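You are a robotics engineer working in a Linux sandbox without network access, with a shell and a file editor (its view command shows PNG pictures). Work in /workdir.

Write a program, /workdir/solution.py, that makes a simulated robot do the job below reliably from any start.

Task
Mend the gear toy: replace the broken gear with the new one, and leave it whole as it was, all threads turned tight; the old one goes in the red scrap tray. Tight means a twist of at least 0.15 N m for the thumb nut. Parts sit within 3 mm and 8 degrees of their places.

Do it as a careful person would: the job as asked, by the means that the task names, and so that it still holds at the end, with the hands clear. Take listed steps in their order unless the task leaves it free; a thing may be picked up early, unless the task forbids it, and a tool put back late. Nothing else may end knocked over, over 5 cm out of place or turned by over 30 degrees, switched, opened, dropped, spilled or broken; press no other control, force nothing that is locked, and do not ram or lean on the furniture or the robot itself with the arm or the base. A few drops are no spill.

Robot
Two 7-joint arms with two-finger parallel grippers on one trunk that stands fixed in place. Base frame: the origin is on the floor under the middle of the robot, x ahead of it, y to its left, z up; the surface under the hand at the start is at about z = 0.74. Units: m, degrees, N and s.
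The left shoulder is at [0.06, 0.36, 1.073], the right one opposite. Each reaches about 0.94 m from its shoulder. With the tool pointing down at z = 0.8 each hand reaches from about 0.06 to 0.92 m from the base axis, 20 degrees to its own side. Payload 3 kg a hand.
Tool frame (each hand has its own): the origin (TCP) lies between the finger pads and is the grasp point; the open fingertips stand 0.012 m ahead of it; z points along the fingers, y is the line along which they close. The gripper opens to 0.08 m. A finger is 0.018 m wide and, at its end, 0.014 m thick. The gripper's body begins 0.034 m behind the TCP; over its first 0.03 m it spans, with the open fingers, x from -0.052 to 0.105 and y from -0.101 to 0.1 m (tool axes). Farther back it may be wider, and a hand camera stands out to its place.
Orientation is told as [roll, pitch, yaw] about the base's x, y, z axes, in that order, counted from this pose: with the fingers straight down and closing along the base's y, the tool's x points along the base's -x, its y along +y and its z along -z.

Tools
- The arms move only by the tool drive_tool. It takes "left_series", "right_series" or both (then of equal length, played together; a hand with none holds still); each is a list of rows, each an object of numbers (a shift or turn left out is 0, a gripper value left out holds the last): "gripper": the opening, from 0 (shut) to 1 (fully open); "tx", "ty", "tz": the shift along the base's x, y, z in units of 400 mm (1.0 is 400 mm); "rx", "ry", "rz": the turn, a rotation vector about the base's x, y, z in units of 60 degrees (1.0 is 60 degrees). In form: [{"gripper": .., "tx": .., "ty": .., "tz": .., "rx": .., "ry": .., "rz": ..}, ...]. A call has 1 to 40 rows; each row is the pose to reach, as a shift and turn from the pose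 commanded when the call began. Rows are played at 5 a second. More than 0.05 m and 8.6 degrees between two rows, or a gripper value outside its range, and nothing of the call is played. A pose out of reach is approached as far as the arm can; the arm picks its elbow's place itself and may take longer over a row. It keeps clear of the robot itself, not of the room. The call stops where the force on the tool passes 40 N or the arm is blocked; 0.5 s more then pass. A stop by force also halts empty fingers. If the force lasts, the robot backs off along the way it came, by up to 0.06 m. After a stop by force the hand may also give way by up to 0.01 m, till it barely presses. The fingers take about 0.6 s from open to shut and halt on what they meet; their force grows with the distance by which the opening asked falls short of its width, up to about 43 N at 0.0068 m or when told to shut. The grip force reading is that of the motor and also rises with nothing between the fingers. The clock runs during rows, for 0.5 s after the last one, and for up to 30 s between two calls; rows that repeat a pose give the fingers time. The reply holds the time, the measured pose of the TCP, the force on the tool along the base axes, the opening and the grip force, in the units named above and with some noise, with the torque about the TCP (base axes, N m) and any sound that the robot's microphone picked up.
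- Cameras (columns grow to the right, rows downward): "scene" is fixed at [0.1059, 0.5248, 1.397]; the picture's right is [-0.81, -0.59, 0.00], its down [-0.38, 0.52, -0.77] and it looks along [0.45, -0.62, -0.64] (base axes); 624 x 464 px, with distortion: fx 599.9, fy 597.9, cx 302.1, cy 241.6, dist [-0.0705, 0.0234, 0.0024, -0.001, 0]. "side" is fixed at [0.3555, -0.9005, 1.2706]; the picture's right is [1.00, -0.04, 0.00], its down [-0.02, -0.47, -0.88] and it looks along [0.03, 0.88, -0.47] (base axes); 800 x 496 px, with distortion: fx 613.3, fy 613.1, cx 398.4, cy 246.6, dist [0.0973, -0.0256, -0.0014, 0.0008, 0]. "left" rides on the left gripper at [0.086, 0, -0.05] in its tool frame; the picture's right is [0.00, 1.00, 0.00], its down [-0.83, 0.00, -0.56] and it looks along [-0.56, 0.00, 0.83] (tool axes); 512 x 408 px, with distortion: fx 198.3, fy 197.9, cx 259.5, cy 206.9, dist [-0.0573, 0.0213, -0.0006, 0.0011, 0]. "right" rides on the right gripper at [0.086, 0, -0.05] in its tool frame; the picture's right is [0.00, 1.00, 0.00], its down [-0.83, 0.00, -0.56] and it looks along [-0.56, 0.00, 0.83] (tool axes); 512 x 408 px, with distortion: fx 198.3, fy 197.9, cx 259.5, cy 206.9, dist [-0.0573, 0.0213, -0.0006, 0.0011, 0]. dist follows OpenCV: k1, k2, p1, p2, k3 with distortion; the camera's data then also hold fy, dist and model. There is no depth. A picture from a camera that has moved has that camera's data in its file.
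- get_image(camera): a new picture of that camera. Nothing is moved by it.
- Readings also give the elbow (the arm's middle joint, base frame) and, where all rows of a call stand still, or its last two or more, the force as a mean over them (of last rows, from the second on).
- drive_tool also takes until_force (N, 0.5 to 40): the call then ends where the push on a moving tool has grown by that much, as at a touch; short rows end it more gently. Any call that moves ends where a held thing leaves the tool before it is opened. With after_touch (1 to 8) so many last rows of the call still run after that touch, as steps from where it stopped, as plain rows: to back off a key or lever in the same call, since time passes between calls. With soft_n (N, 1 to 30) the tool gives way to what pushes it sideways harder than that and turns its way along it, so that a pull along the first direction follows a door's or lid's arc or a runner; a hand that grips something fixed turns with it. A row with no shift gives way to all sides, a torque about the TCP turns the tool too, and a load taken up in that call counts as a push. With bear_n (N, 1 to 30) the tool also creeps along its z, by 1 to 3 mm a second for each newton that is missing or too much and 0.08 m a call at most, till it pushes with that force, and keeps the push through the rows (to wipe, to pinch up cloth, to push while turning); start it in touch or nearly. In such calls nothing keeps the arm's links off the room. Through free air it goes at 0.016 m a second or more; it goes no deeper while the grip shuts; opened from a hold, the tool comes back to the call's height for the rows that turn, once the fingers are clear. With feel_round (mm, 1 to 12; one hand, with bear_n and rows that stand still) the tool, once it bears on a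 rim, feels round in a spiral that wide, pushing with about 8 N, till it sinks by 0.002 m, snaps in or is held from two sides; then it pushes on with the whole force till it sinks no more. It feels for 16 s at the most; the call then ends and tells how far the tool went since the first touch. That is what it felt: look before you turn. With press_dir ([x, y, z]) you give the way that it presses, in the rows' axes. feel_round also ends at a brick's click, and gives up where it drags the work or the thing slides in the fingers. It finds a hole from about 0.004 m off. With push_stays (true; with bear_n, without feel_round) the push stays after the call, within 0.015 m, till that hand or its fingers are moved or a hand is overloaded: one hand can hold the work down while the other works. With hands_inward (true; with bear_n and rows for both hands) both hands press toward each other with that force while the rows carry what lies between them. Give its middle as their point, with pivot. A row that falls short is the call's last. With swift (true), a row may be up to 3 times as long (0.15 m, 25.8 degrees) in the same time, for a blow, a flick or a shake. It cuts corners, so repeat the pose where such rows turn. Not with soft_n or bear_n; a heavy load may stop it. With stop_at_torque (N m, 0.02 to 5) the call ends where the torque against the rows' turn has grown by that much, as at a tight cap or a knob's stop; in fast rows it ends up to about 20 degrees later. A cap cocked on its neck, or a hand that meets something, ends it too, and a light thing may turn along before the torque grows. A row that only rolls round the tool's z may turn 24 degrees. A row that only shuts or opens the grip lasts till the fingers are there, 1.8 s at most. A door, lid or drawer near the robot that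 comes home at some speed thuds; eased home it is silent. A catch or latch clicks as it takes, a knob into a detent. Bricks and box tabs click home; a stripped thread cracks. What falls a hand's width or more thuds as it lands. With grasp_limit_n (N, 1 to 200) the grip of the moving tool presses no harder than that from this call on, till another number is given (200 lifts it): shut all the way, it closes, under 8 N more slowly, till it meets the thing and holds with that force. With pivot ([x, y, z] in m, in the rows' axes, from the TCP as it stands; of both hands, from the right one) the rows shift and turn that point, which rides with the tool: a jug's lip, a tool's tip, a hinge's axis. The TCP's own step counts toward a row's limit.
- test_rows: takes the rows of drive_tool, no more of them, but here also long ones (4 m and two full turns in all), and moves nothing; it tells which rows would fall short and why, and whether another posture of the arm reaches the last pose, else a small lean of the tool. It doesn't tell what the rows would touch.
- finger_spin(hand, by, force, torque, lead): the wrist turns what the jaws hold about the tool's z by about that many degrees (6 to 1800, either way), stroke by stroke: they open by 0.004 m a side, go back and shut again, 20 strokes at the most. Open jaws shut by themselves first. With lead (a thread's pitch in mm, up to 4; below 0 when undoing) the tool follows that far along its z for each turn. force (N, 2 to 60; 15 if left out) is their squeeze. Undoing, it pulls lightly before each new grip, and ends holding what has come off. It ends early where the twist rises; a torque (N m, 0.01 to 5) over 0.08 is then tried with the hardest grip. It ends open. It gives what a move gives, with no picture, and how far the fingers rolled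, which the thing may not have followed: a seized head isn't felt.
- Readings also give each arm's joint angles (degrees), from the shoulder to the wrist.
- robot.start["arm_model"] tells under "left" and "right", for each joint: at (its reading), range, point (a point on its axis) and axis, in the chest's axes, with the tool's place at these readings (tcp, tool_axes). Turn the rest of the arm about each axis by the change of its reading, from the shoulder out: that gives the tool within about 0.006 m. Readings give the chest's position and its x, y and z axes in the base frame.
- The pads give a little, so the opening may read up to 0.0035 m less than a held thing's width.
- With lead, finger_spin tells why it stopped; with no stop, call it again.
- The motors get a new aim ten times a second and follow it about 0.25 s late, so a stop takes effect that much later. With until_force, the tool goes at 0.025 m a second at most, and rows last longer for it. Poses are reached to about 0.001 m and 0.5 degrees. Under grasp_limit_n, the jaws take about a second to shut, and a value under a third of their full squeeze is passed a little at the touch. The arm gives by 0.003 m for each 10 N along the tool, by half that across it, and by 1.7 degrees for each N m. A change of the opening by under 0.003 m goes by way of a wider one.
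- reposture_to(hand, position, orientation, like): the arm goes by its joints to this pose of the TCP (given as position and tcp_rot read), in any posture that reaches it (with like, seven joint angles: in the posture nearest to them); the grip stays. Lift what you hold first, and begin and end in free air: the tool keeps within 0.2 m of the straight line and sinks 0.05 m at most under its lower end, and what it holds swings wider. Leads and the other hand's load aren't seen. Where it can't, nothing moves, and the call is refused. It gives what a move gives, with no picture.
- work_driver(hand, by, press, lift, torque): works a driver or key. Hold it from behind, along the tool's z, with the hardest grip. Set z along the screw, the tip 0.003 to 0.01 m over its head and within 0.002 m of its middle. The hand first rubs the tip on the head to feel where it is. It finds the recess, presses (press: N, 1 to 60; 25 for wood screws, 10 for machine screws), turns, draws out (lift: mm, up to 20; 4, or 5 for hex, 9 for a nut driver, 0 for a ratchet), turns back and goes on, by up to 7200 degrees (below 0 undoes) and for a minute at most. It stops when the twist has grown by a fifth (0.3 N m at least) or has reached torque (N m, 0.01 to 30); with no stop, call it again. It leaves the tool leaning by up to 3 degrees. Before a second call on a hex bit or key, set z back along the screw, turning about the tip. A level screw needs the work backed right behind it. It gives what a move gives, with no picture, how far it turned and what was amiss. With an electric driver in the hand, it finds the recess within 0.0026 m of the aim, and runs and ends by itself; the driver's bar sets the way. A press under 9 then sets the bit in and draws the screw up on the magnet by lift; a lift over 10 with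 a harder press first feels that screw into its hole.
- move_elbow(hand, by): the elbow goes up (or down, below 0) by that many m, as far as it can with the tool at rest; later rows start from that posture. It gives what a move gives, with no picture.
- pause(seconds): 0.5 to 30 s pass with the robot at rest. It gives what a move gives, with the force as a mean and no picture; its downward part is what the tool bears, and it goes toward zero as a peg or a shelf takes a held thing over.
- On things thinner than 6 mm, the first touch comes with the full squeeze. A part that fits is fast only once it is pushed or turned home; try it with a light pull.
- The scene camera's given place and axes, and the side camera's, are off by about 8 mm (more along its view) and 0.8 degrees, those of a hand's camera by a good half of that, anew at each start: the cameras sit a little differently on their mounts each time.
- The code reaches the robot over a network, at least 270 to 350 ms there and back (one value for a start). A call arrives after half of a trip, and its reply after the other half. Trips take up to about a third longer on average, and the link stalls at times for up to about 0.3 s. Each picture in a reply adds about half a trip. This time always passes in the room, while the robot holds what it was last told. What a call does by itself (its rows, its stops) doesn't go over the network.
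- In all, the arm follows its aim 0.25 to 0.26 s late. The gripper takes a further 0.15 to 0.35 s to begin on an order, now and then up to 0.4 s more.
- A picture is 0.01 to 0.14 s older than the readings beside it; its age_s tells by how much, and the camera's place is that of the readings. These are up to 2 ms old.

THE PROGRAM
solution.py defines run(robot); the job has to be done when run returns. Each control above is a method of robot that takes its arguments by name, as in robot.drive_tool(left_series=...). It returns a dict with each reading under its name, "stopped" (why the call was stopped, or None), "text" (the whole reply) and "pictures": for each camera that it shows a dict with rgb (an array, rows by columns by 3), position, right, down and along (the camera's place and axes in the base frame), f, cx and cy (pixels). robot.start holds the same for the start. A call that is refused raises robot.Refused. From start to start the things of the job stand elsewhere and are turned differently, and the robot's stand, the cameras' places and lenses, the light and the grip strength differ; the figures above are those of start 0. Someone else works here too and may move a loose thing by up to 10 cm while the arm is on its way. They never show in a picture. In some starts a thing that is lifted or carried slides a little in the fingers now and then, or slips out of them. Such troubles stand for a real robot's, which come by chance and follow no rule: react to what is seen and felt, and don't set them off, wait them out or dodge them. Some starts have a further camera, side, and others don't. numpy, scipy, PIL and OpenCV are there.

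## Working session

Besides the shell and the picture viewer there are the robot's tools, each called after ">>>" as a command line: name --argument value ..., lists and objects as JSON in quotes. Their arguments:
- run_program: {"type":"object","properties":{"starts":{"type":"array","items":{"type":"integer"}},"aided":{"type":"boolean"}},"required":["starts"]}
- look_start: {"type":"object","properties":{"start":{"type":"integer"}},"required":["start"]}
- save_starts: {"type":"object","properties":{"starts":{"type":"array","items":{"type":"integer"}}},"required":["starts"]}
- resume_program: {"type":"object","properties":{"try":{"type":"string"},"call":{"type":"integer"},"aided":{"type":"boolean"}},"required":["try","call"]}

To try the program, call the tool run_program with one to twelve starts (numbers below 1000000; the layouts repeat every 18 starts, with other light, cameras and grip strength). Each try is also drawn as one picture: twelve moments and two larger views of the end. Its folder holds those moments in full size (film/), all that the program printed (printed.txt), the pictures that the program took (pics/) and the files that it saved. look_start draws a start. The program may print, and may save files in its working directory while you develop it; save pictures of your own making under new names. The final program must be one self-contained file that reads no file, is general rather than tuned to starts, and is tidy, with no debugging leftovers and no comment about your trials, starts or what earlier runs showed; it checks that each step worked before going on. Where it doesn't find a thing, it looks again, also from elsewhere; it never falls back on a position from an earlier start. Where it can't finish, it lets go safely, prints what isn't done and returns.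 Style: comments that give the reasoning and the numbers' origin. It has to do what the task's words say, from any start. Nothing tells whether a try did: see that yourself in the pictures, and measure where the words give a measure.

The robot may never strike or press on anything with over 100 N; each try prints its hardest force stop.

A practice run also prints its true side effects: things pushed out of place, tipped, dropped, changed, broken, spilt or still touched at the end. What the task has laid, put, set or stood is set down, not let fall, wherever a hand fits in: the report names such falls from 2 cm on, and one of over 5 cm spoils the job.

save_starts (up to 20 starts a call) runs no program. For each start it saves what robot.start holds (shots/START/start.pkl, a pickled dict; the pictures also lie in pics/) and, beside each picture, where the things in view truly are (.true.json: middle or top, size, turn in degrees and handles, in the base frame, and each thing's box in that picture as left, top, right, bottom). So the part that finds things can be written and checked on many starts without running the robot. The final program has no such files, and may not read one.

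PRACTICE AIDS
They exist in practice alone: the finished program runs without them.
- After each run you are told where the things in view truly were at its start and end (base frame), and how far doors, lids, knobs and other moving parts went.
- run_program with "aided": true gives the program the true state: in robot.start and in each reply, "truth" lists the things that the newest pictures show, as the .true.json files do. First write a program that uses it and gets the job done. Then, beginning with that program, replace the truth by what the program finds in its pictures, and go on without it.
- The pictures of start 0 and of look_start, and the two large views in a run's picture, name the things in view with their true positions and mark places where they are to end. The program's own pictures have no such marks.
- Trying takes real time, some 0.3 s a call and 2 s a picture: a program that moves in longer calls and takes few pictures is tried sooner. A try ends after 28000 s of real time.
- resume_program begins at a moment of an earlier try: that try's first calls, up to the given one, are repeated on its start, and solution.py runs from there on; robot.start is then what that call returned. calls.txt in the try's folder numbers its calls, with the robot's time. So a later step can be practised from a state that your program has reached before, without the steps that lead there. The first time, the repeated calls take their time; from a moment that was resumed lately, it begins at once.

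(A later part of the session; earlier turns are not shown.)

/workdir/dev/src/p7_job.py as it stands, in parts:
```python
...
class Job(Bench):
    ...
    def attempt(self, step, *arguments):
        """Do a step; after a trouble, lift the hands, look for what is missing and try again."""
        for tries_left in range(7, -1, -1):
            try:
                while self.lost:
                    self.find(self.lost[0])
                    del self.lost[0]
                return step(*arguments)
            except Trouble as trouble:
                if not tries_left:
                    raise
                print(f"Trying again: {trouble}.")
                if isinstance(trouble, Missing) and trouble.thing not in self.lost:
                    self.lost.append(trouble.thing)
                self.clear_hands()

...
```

```bash
cd /workdir; for s in 3 4 12 13; do echo "-- $s"; grep -E "^DROP|^   lie|^   grip.*part -?[1-9]|^!! (OK|FAIL)|recognise.*False" runs/040_start$s/log.txt | sed 's/ near ([^)]*)//; s/Trying again: //; s/   lie //; s/ 0\./ ./g' | cut -c1-150 | awk 'p!=$0; {p=$0}' | awk -v s=$s '(s==3 && (NR<=12 || NR>=30) && NR<=38) || (s!=3 && NR<=15)'; done
```

```text
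-- 3
new gear .18 .18 .16 .15 .17 .20 .27 -> .30 (468.3 -340.1 749.0 y10.3 t0.0) TRUE [0.468, -0.34] y55.0 t0 z[0.749, .769]
DROP crank over [ 471. -128.  830.]
crank .00 .65 .34 .17 .65 .32 .18 -> .65 (479.5 -126.9 778.9 y-86.2 t93.6) TRUE [0.501, -0.131] y-85.0 t93 z[0.745, .794]
   grip crank right lean part -69 world 25 h 30 w 21 resid 10 awk 6.5
!! FAILED crank the right hand didn't get where it was sent TRUE [0.334, .006] y-129.0 t44 z[0.734, .796]
DROP flower wheel mat [ 448. -452.  816.]
flower wheel .74 .75 .74 .74 .21 .20 .94 -> 1.07 (459.4 -450.8 749.0 y-84.5 t0.0) TRUE [0.459, -0.453] y-84.0 t0 z[0.749, .787]
!! OK flower wheel (459.4 -450.8 749.0 y-84.5 t0.0) TRUE [0.459, -0.453] y-84.0 t0 z[0.749, .787]
DROP new gear mat [ 465. -337.  816.]
new gear .23 .22 .23 .20 .23 .17 .23 -> .26 (470.3 -336.2 749.0 y10.0 t0.0) TRUE [0.47, -0.336] y55.0 t0 z[0.749, .769]
!! OK new gear (470.3 -336.2 749.0 y10.0 t0.0) TRUE [0.47, -0.336] y55.0 t0 z[0.749, .769]
DROP flower wheel over [ 449. -207.  827.]
flower wheel .20 .17 .15 .00 .14 .19 .94 -> 1.09 (541.1 -194.5 749.0 y93.8 t0.0) TRUE [0.542, -0.196] y-50.0 t0 z[0.749, .787]
!! OK flower wheel (541.1 -194.5 749.0 y93.8 t0.0) TRUE [0.542, -0.196] y-50.0 t0 z[0.749, .787]
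DROP new gear mat [ 464. -346.  823.]
new gear .20 .23 .19 .24 .00 .17 .34 -> .39 (466.6 -346.5 749.0 y9.7 t0.0) TRUE [0.466, -0.347] y55.0 t0 z[0.749, .769]
!! OK new gear (466.6 -346.5 749.0 y9.7 t0.0) TRUE [0.466, -0.347] y55.0 t0 z[0.749, .769]
DROP flower wheel mat [ 540. -208.  814.]
flower wheel .00 .21 .75 .00 .18 .75 .94 -> 1.09 (540.7 -208.2 749.0 y93.9 t0.0) TRUE [0.542, -0.21] y-50.0 t0 z[0.749, .787]
!! OK flower wheel (540.7 -208.2 749.0 y93.9 t0.0) TRUE [0.542, -0.21] y-50.0 t0 z[0.749, .787]
DROP new gear mat [ 457. -343.  799.]
-- 4
new gear .22 .22 .20 .20 .19 .15 .19 -> .24 (397.5 -241.4 749.0 y12.2 t0.0) TRUE [0.397, -0.242] y35.0 t0 z[0.749, .769]
   recognise new gear False 
new gear .21 .21 .20 .18 .15 .17 .17 -> .20 (397.8 -241.1 749.0 y12.4 t0.0) TRUE [0.397, -0.242] y35.0 t0 z[0.749, .769]
   recognise new gear False 
new gear .22 .19 .15 .16 .13 .21 .20 -> .20 (399.5 -237.7 740.0 y11.5 t0.0) TRUE [0.397, -0.242] y35.0 t0 z[0.749, .769]
   recognise new gear False 
new gear .18 .17 .22 .20 .13 .20 .19 -> .22 (397.7 -241.2 749.0 y12.6 t0.0) TRUE [0.397, -0.242] y35.0 t0 z[0.749, .769]
   recognise new gear False 
new gear .20 .19 .17 .00 .18 .12 .19 -> .20 (397.5 -241.4 749.0 y12.5 t0.0) TRUE [0.397, -0.242] y35.0 t0 z[0.749, .769]
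   recognise new gear False 
new gear .22 .23 .15 .15 .21 .18 .24 -> .29 (397.8 -241.4 749.0 y12.7 t0.0) TRUE [0.397, -0.242] y35.0 t0 z[0.749, .769]
DROP crank mat [301.  21. 783.]
crank .42 .23 .17 .42 .22 .42 .82 -> .82 (303.2 16.1 755.5 y-22.4 t42.3) TRUE [0.325, .013] y-24.0 t42 z[0.733, .798]
   grip crank right lean part -52 world -10 h 26 w 21 resid 0 awk .0
!! OK crank (286.6 87.8 749.0 y-122.6 t0.0) TRUE [0.281, .079] y-122.0 t0 z[0.749, .793]
-- 12
new gear .19 .23 .00 .19 .18 .21 .22 -> .25 (468.1 -313.4 749.0 y11.5 t0.0) TRUE [0.468, -0.313] y-169.0 t0 z[0.749, .769]
   recognise new gear False 
new gear .20 .15 .14 .22 .17 .21 .26 -> .30 (467.8 -313.4 749.0 y11.2 t0.0) TRUE [0.468, -0.313] y-169.0 t0 z[0.749, .769]
DROP flower wheel over [ 453. -167.  826.]
flower wheel .65 .65 .64 .65 .65 .65 .67 -> .67 (414.3 -220.4 749.6 y-60.1 t32.2) TRUE [0.411, -0.23] y81.0 t147 z[0.734, .806]
   grip flower wheel right lean part -14 world 18 h 36 w 21 resid 0 awk .5
!! OK flower wheel (400.6 -250.8 749.0 y-64.8 t0.0) TRUE [0.401, -0.248] y80.0 t180 z[0.749, .787]
DROP crank over [ 459. -112.  833.]
crank .70 .20 .70 .70 .70 .70 .14 -> .70 (429.7 -104.4 777.0 y-173.3 t149.6) TRUE [0.409, -0.104] y-173.0 t149 z[0.732, .794]
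   grip crank left lean part -125 world 25 h 20 w 21 resid 78 awk 6.1
crank .18 .59 .19 .61 .60 .59 .35 -> .61 (308.8 -32.8 776.7 y-168.5 t164.5) TRUE [0.293, -0.036] y-168.0 t164 z[0.732, .786]
   grip crank left lean part -140 world 25 h 4 w 21 resid 96 awk .5
   grip crank right lean part -140 world 25 h 4 w 21 resid 96 awk .9
   recognise crank False 
!! FAILED crank the crank is nowhere to be seen TRUE [0.141, -0.388] y-64.0 t90 z[-0.004, .023]
-- 13
new gear .17 .19 .20 .16 .19 .14 .19 -> .22 (593.7 -359.2 749.0 y2.4 t0.0) TRUE [0.594, -0.359] y2.0 t0 z[0.749, .769]
   recognise new gear False 
new gear .27 .16 .19 .18 .31 .30 .31 -> .35 (593.8 -359.1 749.0 y2.3 t0.0) TRUE [0.594, -0.359] y2.0 t0 z[0.749, .769]
DROP flower wheel mat [ 552. -439.  792.]
flower wheel .73 .00 .73 .11 .73 .74 .95 -> 1.09 (557.3 -436.2 749.0 y-66.8 t0.0) TRUE [0.558, -0.438] y-67.0 t0 z[0.749, .787]
!! OK flower wheel (557.3 -436.2 749.0 y-66.8 t0.0) TRUE [0.558, -0.438] y-67.0 t0 z[0.749, .787]
DROP crank mat [317. -35. 828.]
crank .77 .78 .77 .78 .77 .77 .77 -> .90 (329.6 -28.8 749.0 y-66.3 t0.0) TRUE [0.334, -0.038] y-66.0 t0 z[0.749, .793]
!! OK crank (329.6 -28.8 749.0 y-66.3 t0.0) TRUE [0.334, -0.038] y-66.0 t0 z[0.749, .793]
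DROP flower wheel mat [ 541. -438.  820.]
flower wheel .73 .74 .00 .74 .07 .74 .93 -> 1.08 (554.0 -432.4 749.0 y-66.8 t0.0) TRUE [0.555, -0.434] y-67.0 t0 z[0.749, .787]
!! OK flower wheel (554.0 -432.4 749.0 y-66.8 t0.0) TRUE [0.555, -0.434] y-67.0 t0 z[0.749, .787]
DROP new gear over [ 446. -268.  826.]
new gear .10 .10 .13 .10 .14 .10 .09 -> .14 (439.0 -275.4 806.8 y176.8 t41.5) TRUE [0.446, -0.273] y2.0 t0 z[0.808, .828]
   recognise new gear False 
```

```bash
cd /workdir; wc -l dev/src/*.py; cat dev/src/p4_hand.py
```

```text
  101 dev/src/p1_geometry.py
  103 dev/src/p2_shapes.py
  373 dev/src/p3_vision.py
  197 dev/src/p4_hand.py
  162 dev/src/p5_room.py
  505 dev/src/p6_bench.py
  350 dev/src/p7_job.py
 1791 total
# ---------------------------------------------------------------------------
# Moving one hand.
# ---------------------------------------------------------------------------

class Trouble(Exception):
    """A step didn't work; the message says why."""


class Missing(Trouble):
    """A thing isn't where it was thought to be."""

    def __init__(self, thing):
        super().__init__(f"the {thing.name} isn't where it was")
        self.thing = thing


def row(step=(0, 0, 0), swing=(0, 0, 0), opening=None):
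    """One row of drive_tool, in its units of 0.4 m, 60 degrees and the full 0.08 m opening."""
    values = dict(zip(("tx", "ty", "tz", "rx", "ry", "rz"),
                      np.r_[np.divide(step, 0.4), np.divide(swing, 60)].tolist()))
    return values if opening is None else dict(values, gripper=min(opening / 0.08, 1.0))


class Hand:
    STEP, SWING, ROLL = 0.042, 8.0, 23.5  # a little under what a row may shift, turn and roll
    WRIST_MIDDLE, WRIST_ROOM = -45, 141  # the last joint, kept 23 degrees off both its ends

    def __init__(self, robot, side, readings):
        self.robot, self.side, self.readings = robot, side, readings
        self.sign = 1 if side == "left" else -1
        self.shoulder = np.array([0.06, 0.36 * self.sign])
        self.mount, self.cast = NOMINAL_MOUNT, None
        self.squeezing = False
        self.failed = []  # poses that the hand couldn't get to
        # The place that a picture states is off the readings by a small, steady shift.
        self.offset = (np.asarray(robot.start["pictures"][side]["position"])
                       - place(self.pose @ NOMINAL_MOUNT))

    def read(self, name):
        return self.readings[f"{self.side}_{name}"]

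    @property
    def pose(self):
        pose = shift(*self.read("position"))
        pose[:3, :3] = Rotation.from_euler("xyz", self.read("tcp_rot"), degrees=True).as_matrix()
        return pose @ FINGERS_DOWN

    @property
    def width(self):
        return self.read("grip_width")

    def look(self):
        picture = self.robot.get_image(camera=self.side)["pictures"][self.side]
        return View(picture, self.offset, self.mount, self.width, self.cast)

    def polar(self, point):
        """A point's distance and direction from the shoulder, seen from above."""
        x, y = np.asarray(point)[:2] - self.shoulder
        return float(np.hypot(x, y)), float(np.degrees(np.arctan2(y, x)))

    def point_at(self, radius, direction, height):
        angle = np.radians(direction)
        return np.r_[self.shoulder + radius * np.array([np.cos(angle), np.sin(angle)]), height]

    def within_reach(self, point):
        radius, direction = self.polar(point)
        return self.point_at(np.clip(radius, 0.35, 0.72), direction, point[2])

    def wrist(self, pose):
        """The last joint's angle off its middle, with the elbow above the line to the hand."""
        return wrap(self.sign * (tool_yaw(pose) - self.polar(place(pose))[1]) - self.WRIST_MIDDLE)

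    def yaw_at(self, point, wrist):
        return self.polar(point)[1] + self.sign * (wrist + self.WRIST_MIDDLE)

    def strain(self, pose):
        """From 0 for an easy pose to infinity for one that the arm can't take.

        The arm is taken to stand in the vertical plane through its shoulder and its wrist.
        The lengths of its links and the stop of its sixth joint are those of its arm_model.
        """
        hub = carried(pose, [0, 0, -0.207])
        radius, direction = self.polar(hub)
        outwards, sideways, down = (turn(z=-direction) @ pose)[:3, 2] * [1, 1, -1]
        lean = np.arctan2(outwards, down)
        ahead, up = radius - 0.088 * np.cos(lean), hub[2] - 0.088 * np.sin(lean) - 1.073
        span = np.hypot(ahead, up)
        if not 0.23 < span < 0.705 or abs(self.wrist(pose)) > self.WRIST_ROOM + 1:
            return np.inf
        droop = np.arccos((0.393 ** 2 + span ** 2 - 0.327 ** 2) / (2 * 0.393 * span))
        sixth = 77.8 + np.degrees(np.arctan2(up, ahead) - droop - lean)
        if sixth < -30:
            return np.inf
        return ((max(0.3 - span, 0) / 0.05) ** 2 + (max(span - 0.54, 0) / 0.12) ** 2
                + (max(-10 - sixth, 0) / 12) ** 2 + (sideways / 0.5) ** 4
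                + 30 * sum(alike(pose, failed, 0.06, 10) for failed in self.failed))

    def drive(self, rows, **options):
        """Play rows; gives why they were stopped, or None."""
        try:
            reply = self.robot.drive_tool(**{f"{self.side}_series": rows}, **options)
        except self.robot.Refused as refusal:
            raise Trouble(f"the {self.side} arm refused a move: {refusal}") from refusal
        self.readings.update(reply)
        if "gripper" in rows[0]:
            self.squeezing = "grasp_limit_n" in options
        return reply["stopped"]

    def route(self, goal, height, turn_at, step=STEP, fineness=1):
        """Legs of poses: up to a height, round the shoulder to over the goal and down to it.

        The hand turns on the spot, at the share turn_at of the way, and never through the
        wrist's stop. It stands upright for a long turn, as a plain roll may be three times as fast.
        """
        def state(pose):
            lean = inverse(level(place(pose), tool_yaw(pose))) @ pose @ FINGERS_DOWN
            return np.r_[self.polar(place(pose)), pose[2, 3], self.wrist(pose),
                         turn_between(np.eye(4), lean)]

        def pose_of(values):
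            point = self.point_at(*values[:3])
            return level(point, self.yaw_at(point, values[3])) @ turn(*values[4:]) @ FINGERS_DOWN

        first, last = state(self.pose), state(goal)
        spot = np.r_[first[:2] + turn_at * (last[:2] - first[:2]), height]
        lean = first[4:] * (np.linalg.norm(first[4:]) < 1 or abs(last[3] - first[3]) < 50)
        corners = [first, np.r_[first[:2], height, first[3:]], np.r_[spot, first[3:]],
                   np.r_[spot, first[3], lean], np.r_[spot, last[3], lean], np.r_[spot, last[3:]],
                   np.r_[last[:2], height, last[3:]], last]
        legs = []
        for start, end in zip(corners, corners[1:]):
            change = np.abs(end - start)
            length = np.linalg.norm([change[0], np.radians(change[1]) * max(start[0], end[0]),
                                     change[2]])
            count = max(length / step, (change[1] + np.linalg.norm(change[4:])) / self.SWING,
                        change[3] / (self.ROLL if np.linalg.norm(start[4:]) < 1 else self.SWING))
            steps = int(np.ceil(count * fineness - 1e-6))
            legs.append([pose_of(start + (end - start) * (k + 1) / steps) for k in range(steps)])
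        return legs

    def follow(self, legs, opening=None):
        """Go along a route, with a still row after each long leg, as the arm cuts corners."""
        poses = [pose for leg in legs for pose in leg + leg[1:][-1:]]
        start, rows = self.pose, []
        for pose, following in zip(poses, poses[1:] + [None]):
            rows.append(row(place(pose) - place(start), turn_between(start, pose), opening))
            # A rotation vector flips at half a turn, so a call ends before that.
            if (following is None or len(rows) == 40
                    or np.linalg.norm(turn_between(start, following)) > 155):
                stopped = self.drive(rows)
                if stopped:
                    raise Trouble(f"the {self.side} hand was {stopped}")
                start, rows = pose, []
        if not alike(self.pose, start, 0.012, 6):
            self.failed.append(start)
            raise Trouble(f"the {self.side} hand didn't get where it was sent")

    def glide(self, goal, step=STEP, **options):
        """Go straight to a pose nearby; gives why it was stopped, or None."""
        way, swing = place(goal) - place(self.pose), turn_between(self.pose, goal)
        count = int(max(np.linalg.norm(way) / step, np.linalg.norm(swing) / self.SWING)) + 1
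        shares = [(k + 1) / count for k in range(count)] + [1]
        return self.drive([row(way * share, swing * share) for share in shares], **options)

    def rise(self, height, step=0.02, **options):
        return self.glide(raised(self.pose, height), step, **options)

    def approach(self, goal):
        """Come to a pose along the fingers.

        Friction leaves each move up to 1 mm off, so the last stretch is taken in short moves
        that each correct the one before.
        """
        for distance in (0.008, 0.003, 0, 0):
            left = place(inverse(goal) @ self.pose)
            if np.linalg.norm(left) < 0.45 * MM:
                break
            if -left[2] > distance - 2 * MM or distance == 0:
                if self.glide(backed(goal, distance), 0.005, until_force=6):
                    self.failed.append(goal)
                    self.back_off(0.03)
                    raise Trouble(f"the {self.side} hand met something on its way down")

    def back_off(self, distance):
        self.glide(backed(self.pose, distance), 0.02)

    def push_down(self, depth, force):
        """Go down slowly by this much at the most; tells whether the force was met."""
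        return bool(self.rise(-depth, 0.002, until_force=force))

    def open(self, opening):
        self.drive([row(opening=opening)])

    def shut(self, force):
        self.drive([row(opening=0), row()], grasp_limit_n=force)
```

```bash
cd /workdir; cat dev/src/p5_room.py dev/src/p1_geometry.py
```

```text
# ---------------------------------------------------------------------------
# What stands where, and how much room a hand has among it.
# ---------------------------------------------------------------------------

TABLE = 0.74  # from the task
MAT = TABLE + 9 * MM  # the repair mat's top, found by touch
PAD = 6 * MM  # the middles of the finger pads lie this far ahead of the TCP
SLACK = 16 * MM  # how much wider than a part the fingers open for it


def skin(solids, spacing):
    """Points about this far apart all over the solids."""
    points = []
    for solid in solids:
        for a, b, c in solid[ConvexHull(solid).simplices]:
            count = int(max(np.linalg.norm([b - a, c - b, a - c], axis=1)) / spacing) + 1
            i, j = np.tril_indices(count + 1)
            points.append(a + np.outer(i / count, b - a) + np.outer(j / count, c - b))
    points = np.vstack(points)
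    return points[np.unique(np.round(points / spacing), axis=0, return_index=True)[1]]


# The gripper's body as the task gives it, with 3 mm to spare, and the wrist above it.
BODY_SKIN = skin([block([-55, 108], [-101, 101], [-64, -31]), rod(55, -200, -64)], 9 * MM)


@functools.lru_cache(maxsize=None)
def hand_skin(opening_mm):
    return np.vstack([BODY_SKIN, skin(finger_solids(opening_mm * MM), 5 * MM)])


def clearance(obstacles, points, enough):
    """How near the points come to the obstacles, counted up to what is enough."""
    return float(min(obstacles.query(points, distance_upper_bound=enough)[0].min(), enough))


class Thing:
    """Something that lies by itself or rides on a carrier: the toy, the tray or a hand."""

    def __init__(self, name, shape, period):
        self.name, self.shape = name, shape
        self.period = period  # it looks the same when turned by this much; 0 if it is round
        # How far a fit may move it, in mm and degrees: on a level surface, and freely.
        self.sliding = (30, 30, 0, 0, 0, 30 if period else 0)
        self.tumbling = (30, 30, 30, 30, 30, 30 if period else 0)
        self.carrier, self.local = None, None
        self.skin = skin(solids_of(shape), 4 * MM)

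    @property
    def pose(self):
        return self.carrier.pose @ self.local if self.carrier else self.local

    def put(self, pose, carrier=None):
        self.carrier, self.local = carrier, inverse(carrier.pose) @ pose if carrier else pose


class Part(Thing):
    """A part of the toy.

    seat: its pose in the toy. entry: how far above that it first meets a shaft, stud or pin.
    grip: the TCP's height over its underside when it is held upright.
    """

    def __init__(self, name, shape, period, seat, entry=0, grip=30, round_grip=True):
        super().__init__(name, shape, period)
        self.seat, self.entry, self.grip = seat, entry * MM, grip * MM
        self.grip_turns = range(0, 360, 15 if round_grip else 180)
        self.width = np.ptp(self.between(self.grip_pose(0))[:, 1])  # in the grip last chosen

    @property
    def opening(self):
        return self.width + SLACK

    def grip_pose(self, yaw, lean=0):
        """The tool's pose in the part's frame."""
        return tool_pose((0, 0, self.grip), yaw, lean)

    def held_upright(self, grip):
        """Whether a grip is near enough to an upright one to fit the part with it."""
        return abs(tool_lean(grip)) < 10 and apart(grip, np.eye(4)) < 0.005

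    def between(self, grip):
        """The points of the part that shutting fingers would meet, in the tool frame."""
        points = carried(inverse(grip), self.skin)
        x, _, z = points.T
        return points[(np.abs(x) < 0.0105 + 0.3 * np.maximum(-z - 0.004, 0)) & (z < 0.0125)]

    def grips(self):
        """The ways to hold it, as the tool's pose in its frame and the width held.

        A part that lies tipped can also be held with the closing line level and square to its
        axis, wherever the pads meet it first, and then be swung upright about that line.
        """
        for grip in map(self.grip_pose, self.grip_turns):
            yield grip, np.ptp(self.between(grip)[:, 1])
        if tilt(self.pose) < 10:
            return
        yaw = np.degrees(np.arctan2(self.pose[2, 1], self.pose[2, 0]))
        for side, lean, height in itertools.product((-1, 1), range(-45, 26, 7),
                                                    np.arange(0.004, self.skin[:, 2].max(), 0.002)):
            grip = backed(tool_pose((0, 0, height), yaw + 90 + 90 * side,
                                    lean + side * tilt(self.pose)), PAD)
            x, y, z = self.between(grip).T
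            met = y[np.hypot(x, z - PAD) < 0.005]
            if len(met) and np.ptp(y) < min(np.ptp(met) + 0.002, 0.06) and z.min() > -0.03:
                yield grip @ shift(y=(y.min() + y.max()) / 2), np.ptp(y)

    def stance(self, grip):
        """Its pose on a floor at height 0, as nearly upright as the hand lets a grip set it."""
        lean = tool_lean(grip)
        for angle in np.arange(0, abs(lean) + 2, 2) * np.sign(lean):
            pose = turn(*angle * grip[:3, 1])
            pose = raised(pose, -carried(pose, self.skin)[:, 2].min() * bool(angle))
            if abs(lean - angle) < 60 and carried(pose @ grip, BODY_SKIN)[:, 2].min() > 0:
                break
        return pose


class Table:
    """The mat and the things round it that are no part of the job, as seen from above."""

    def __init__(self, views, toy, hidden):
        mat = from_above(views, "mat", MAT, hidden)
        wood = from_above(views, "wood", TABLE, hidden)
        seen = np.isfinite(mat) & np.isfinite(wood)
        bare = cv2.morphologyEx(np.uint8(seen & (mat > 0.5)), cv2.MORPH_OPEN, np.ones((5, 5)))
        # The floor may have the same hue; the mat is the patch that surrounds the toy.
        labels = cv2.connectedComponents(bare, connectivity=4)[1]
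        nearby = labels[(labels > 0) & cells_near(toy, 0.15)]
        if len(nearby) * CELL ** 2 < 0.005:
            raise Trouble("the repair mat isn't in sight")
        bare = np.uint8(labels == np.bincount(nearby).argmax())
        self.mat = cv2.fillConvexPoly(np.zeros_like(bare), cv2.convexHull(cv2.findNonZero(bare)), 1)
        # Loose things are looked for on the mat and as far off it as they may be moved.
        off_mat = distances_to(self.mat)
        self.area = off_mat < 0.1
        self.heights = np.where(off_mat < 0.004, MAT, TABLE)
        # Parts are set down 10 mm or more from the mat's edge and from whatever else is on it.
        free = cv2.morphologyEx(bare | (self.mat & ~seen), cv2.MORPH_CLOSE, np.ones((5, 5)))
        self.free = distances_to(1 - free) > 0.01
        # What hides the table beyond the mat may be as tall as the leaflet, 0.27 m.
        beyond = CELLS[..., 0] > CELLS[self.mat > 0, 0].mean()
        other = np.uint8(seen & beyond & (wood < 0.15) & (mat < 0.3) & (off_mat > 0.008))
        other = cv2.morphologyEx(other, cv2.MORPH_OPEN, np.ones((9, 9)))
        rim = (other > cv2.erode(other, np.ones((3, 3)))) & (off_mat < 0.2)
        self.others = np.array([(x, y, z) for x, y in CELLS[rim][::2]
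                                for z in np.arange(TABLE, TABLE + 0.27, 0.008)]).reshape(-1, 3)

    def room(self, obstacles):
        """For each cell, how far it is from the obstacles; below 0 where the mat isn't free."""
        taken = np.zeros(CELLS.shape[:2], bool)
        taken[cells_of(obstacles)] = True
        return np.where(self.free, distances_to(taken), -1)

    def below(self, points):
        """How far the lowest of the points is below the mat or the table."""
        return float((self.heights[cells_of(points)] - points[:, 2]).max())

    def rule_out(self, pose):
        self.free &= ~cells_near(pose, 0.02)


import functools
import itertools

import cv2
import numpy as np
from scipy.spatial import ConvexHull, cKDTree
from scipy.spatial.transform import Rotation

# ---------------------------------------------------------------------------
# Poses. A pose is a 4 x 4 matrix; lengths are in m and angles in degrees.
# ---------------------------------------------------------------------------

MM = 0.001
FINGERS_DOWN = np.diag([-1.0, 1.0, -1.0, 1.0])  # the tool at roll, pitch and yaw 0


def shift(x=0.0, y=0.0, z=0.0):
    pose = np.eye(4)
    pose[:3, 3] = x, y, z
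    return pose


def turn(x=0.0, y=0.0, z=0.0):
    """The pose turned by this rotation vector."""
    pose = np.eye(4)
    pose[:3, :3] = Rotation.from_rotvec([x, y, z], degrees=True).as_matrix()
    return pose


def inverse(pose):
    return np.linalg.inv(pose)


def carried(pose, points):
    return np.asarray(points) @ pose[:3, :3].T + pose[:3, 3]


def place(pose):
    return pose[:3, 3].copy()


def heading(pose):
    """The direction of the pose's x axis, seen from above."""
    return float(np.degrees(np.arctan2(pose[1, 0], pose[0, 0])))


def tilt(pose):
    return float(np.degrees(np.arccos(np.clip(pose[2, 2], -1, 1))))


def turn_between(start, end):
    """The rotation vector, in base axes, that takes one pose to the other."""
    return Rotation.from_matrix(end[:3, :3] @ start[:3, :3].T).as_rotvec(degrees=True)


def wrap(angle, period=360.0):
    return (angle + period / 2) % period - period / 2


def level(point, yaw):
    return shift(*point) @ turn(z=yaw)


def raised(pose, height):
    return shift(z=height) @ pose


def backed(tool, distance):
    """A tool's pose drawn back along its fingers."""
    return tool @ shift(z=-distance)


def spun(pose, angle):
    """The pose turned about the vertical through its own origin."""
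    return level(place(pose), angle) @ shift(*-place(pose)) @ pose


def apart(first, second):
    """The distance of two poses, seen from above."""
    return float(np.linalg.norm(first[:2, 3] - second[:2, 3]))


def alike(first, second, distance, angle):
    return (np.linalg.norm(place(first) - place(second)) < distance
            and np.linalg.norm(turn_between(first, second)) < angle)


def tool_pose(point, yaw, lean=0.0):
    """Fingers down at a point; with lean > 0 the hand's back leans to its camera's side."""
    return level(point, yaw) @ turn(y=-lean) @ FINGERS_DOWN


def tool_yaw(pose):
    """Taken from the closing line, which a lean leaves alone."""
    return float(np.degrees(np.arctan2(-pose[0, 1], pose[1, 1])))


def tool_lean(pose):
    return float(np.degrees(np.arctan2(-pose[2, 0], -pose[2, 2])))
```

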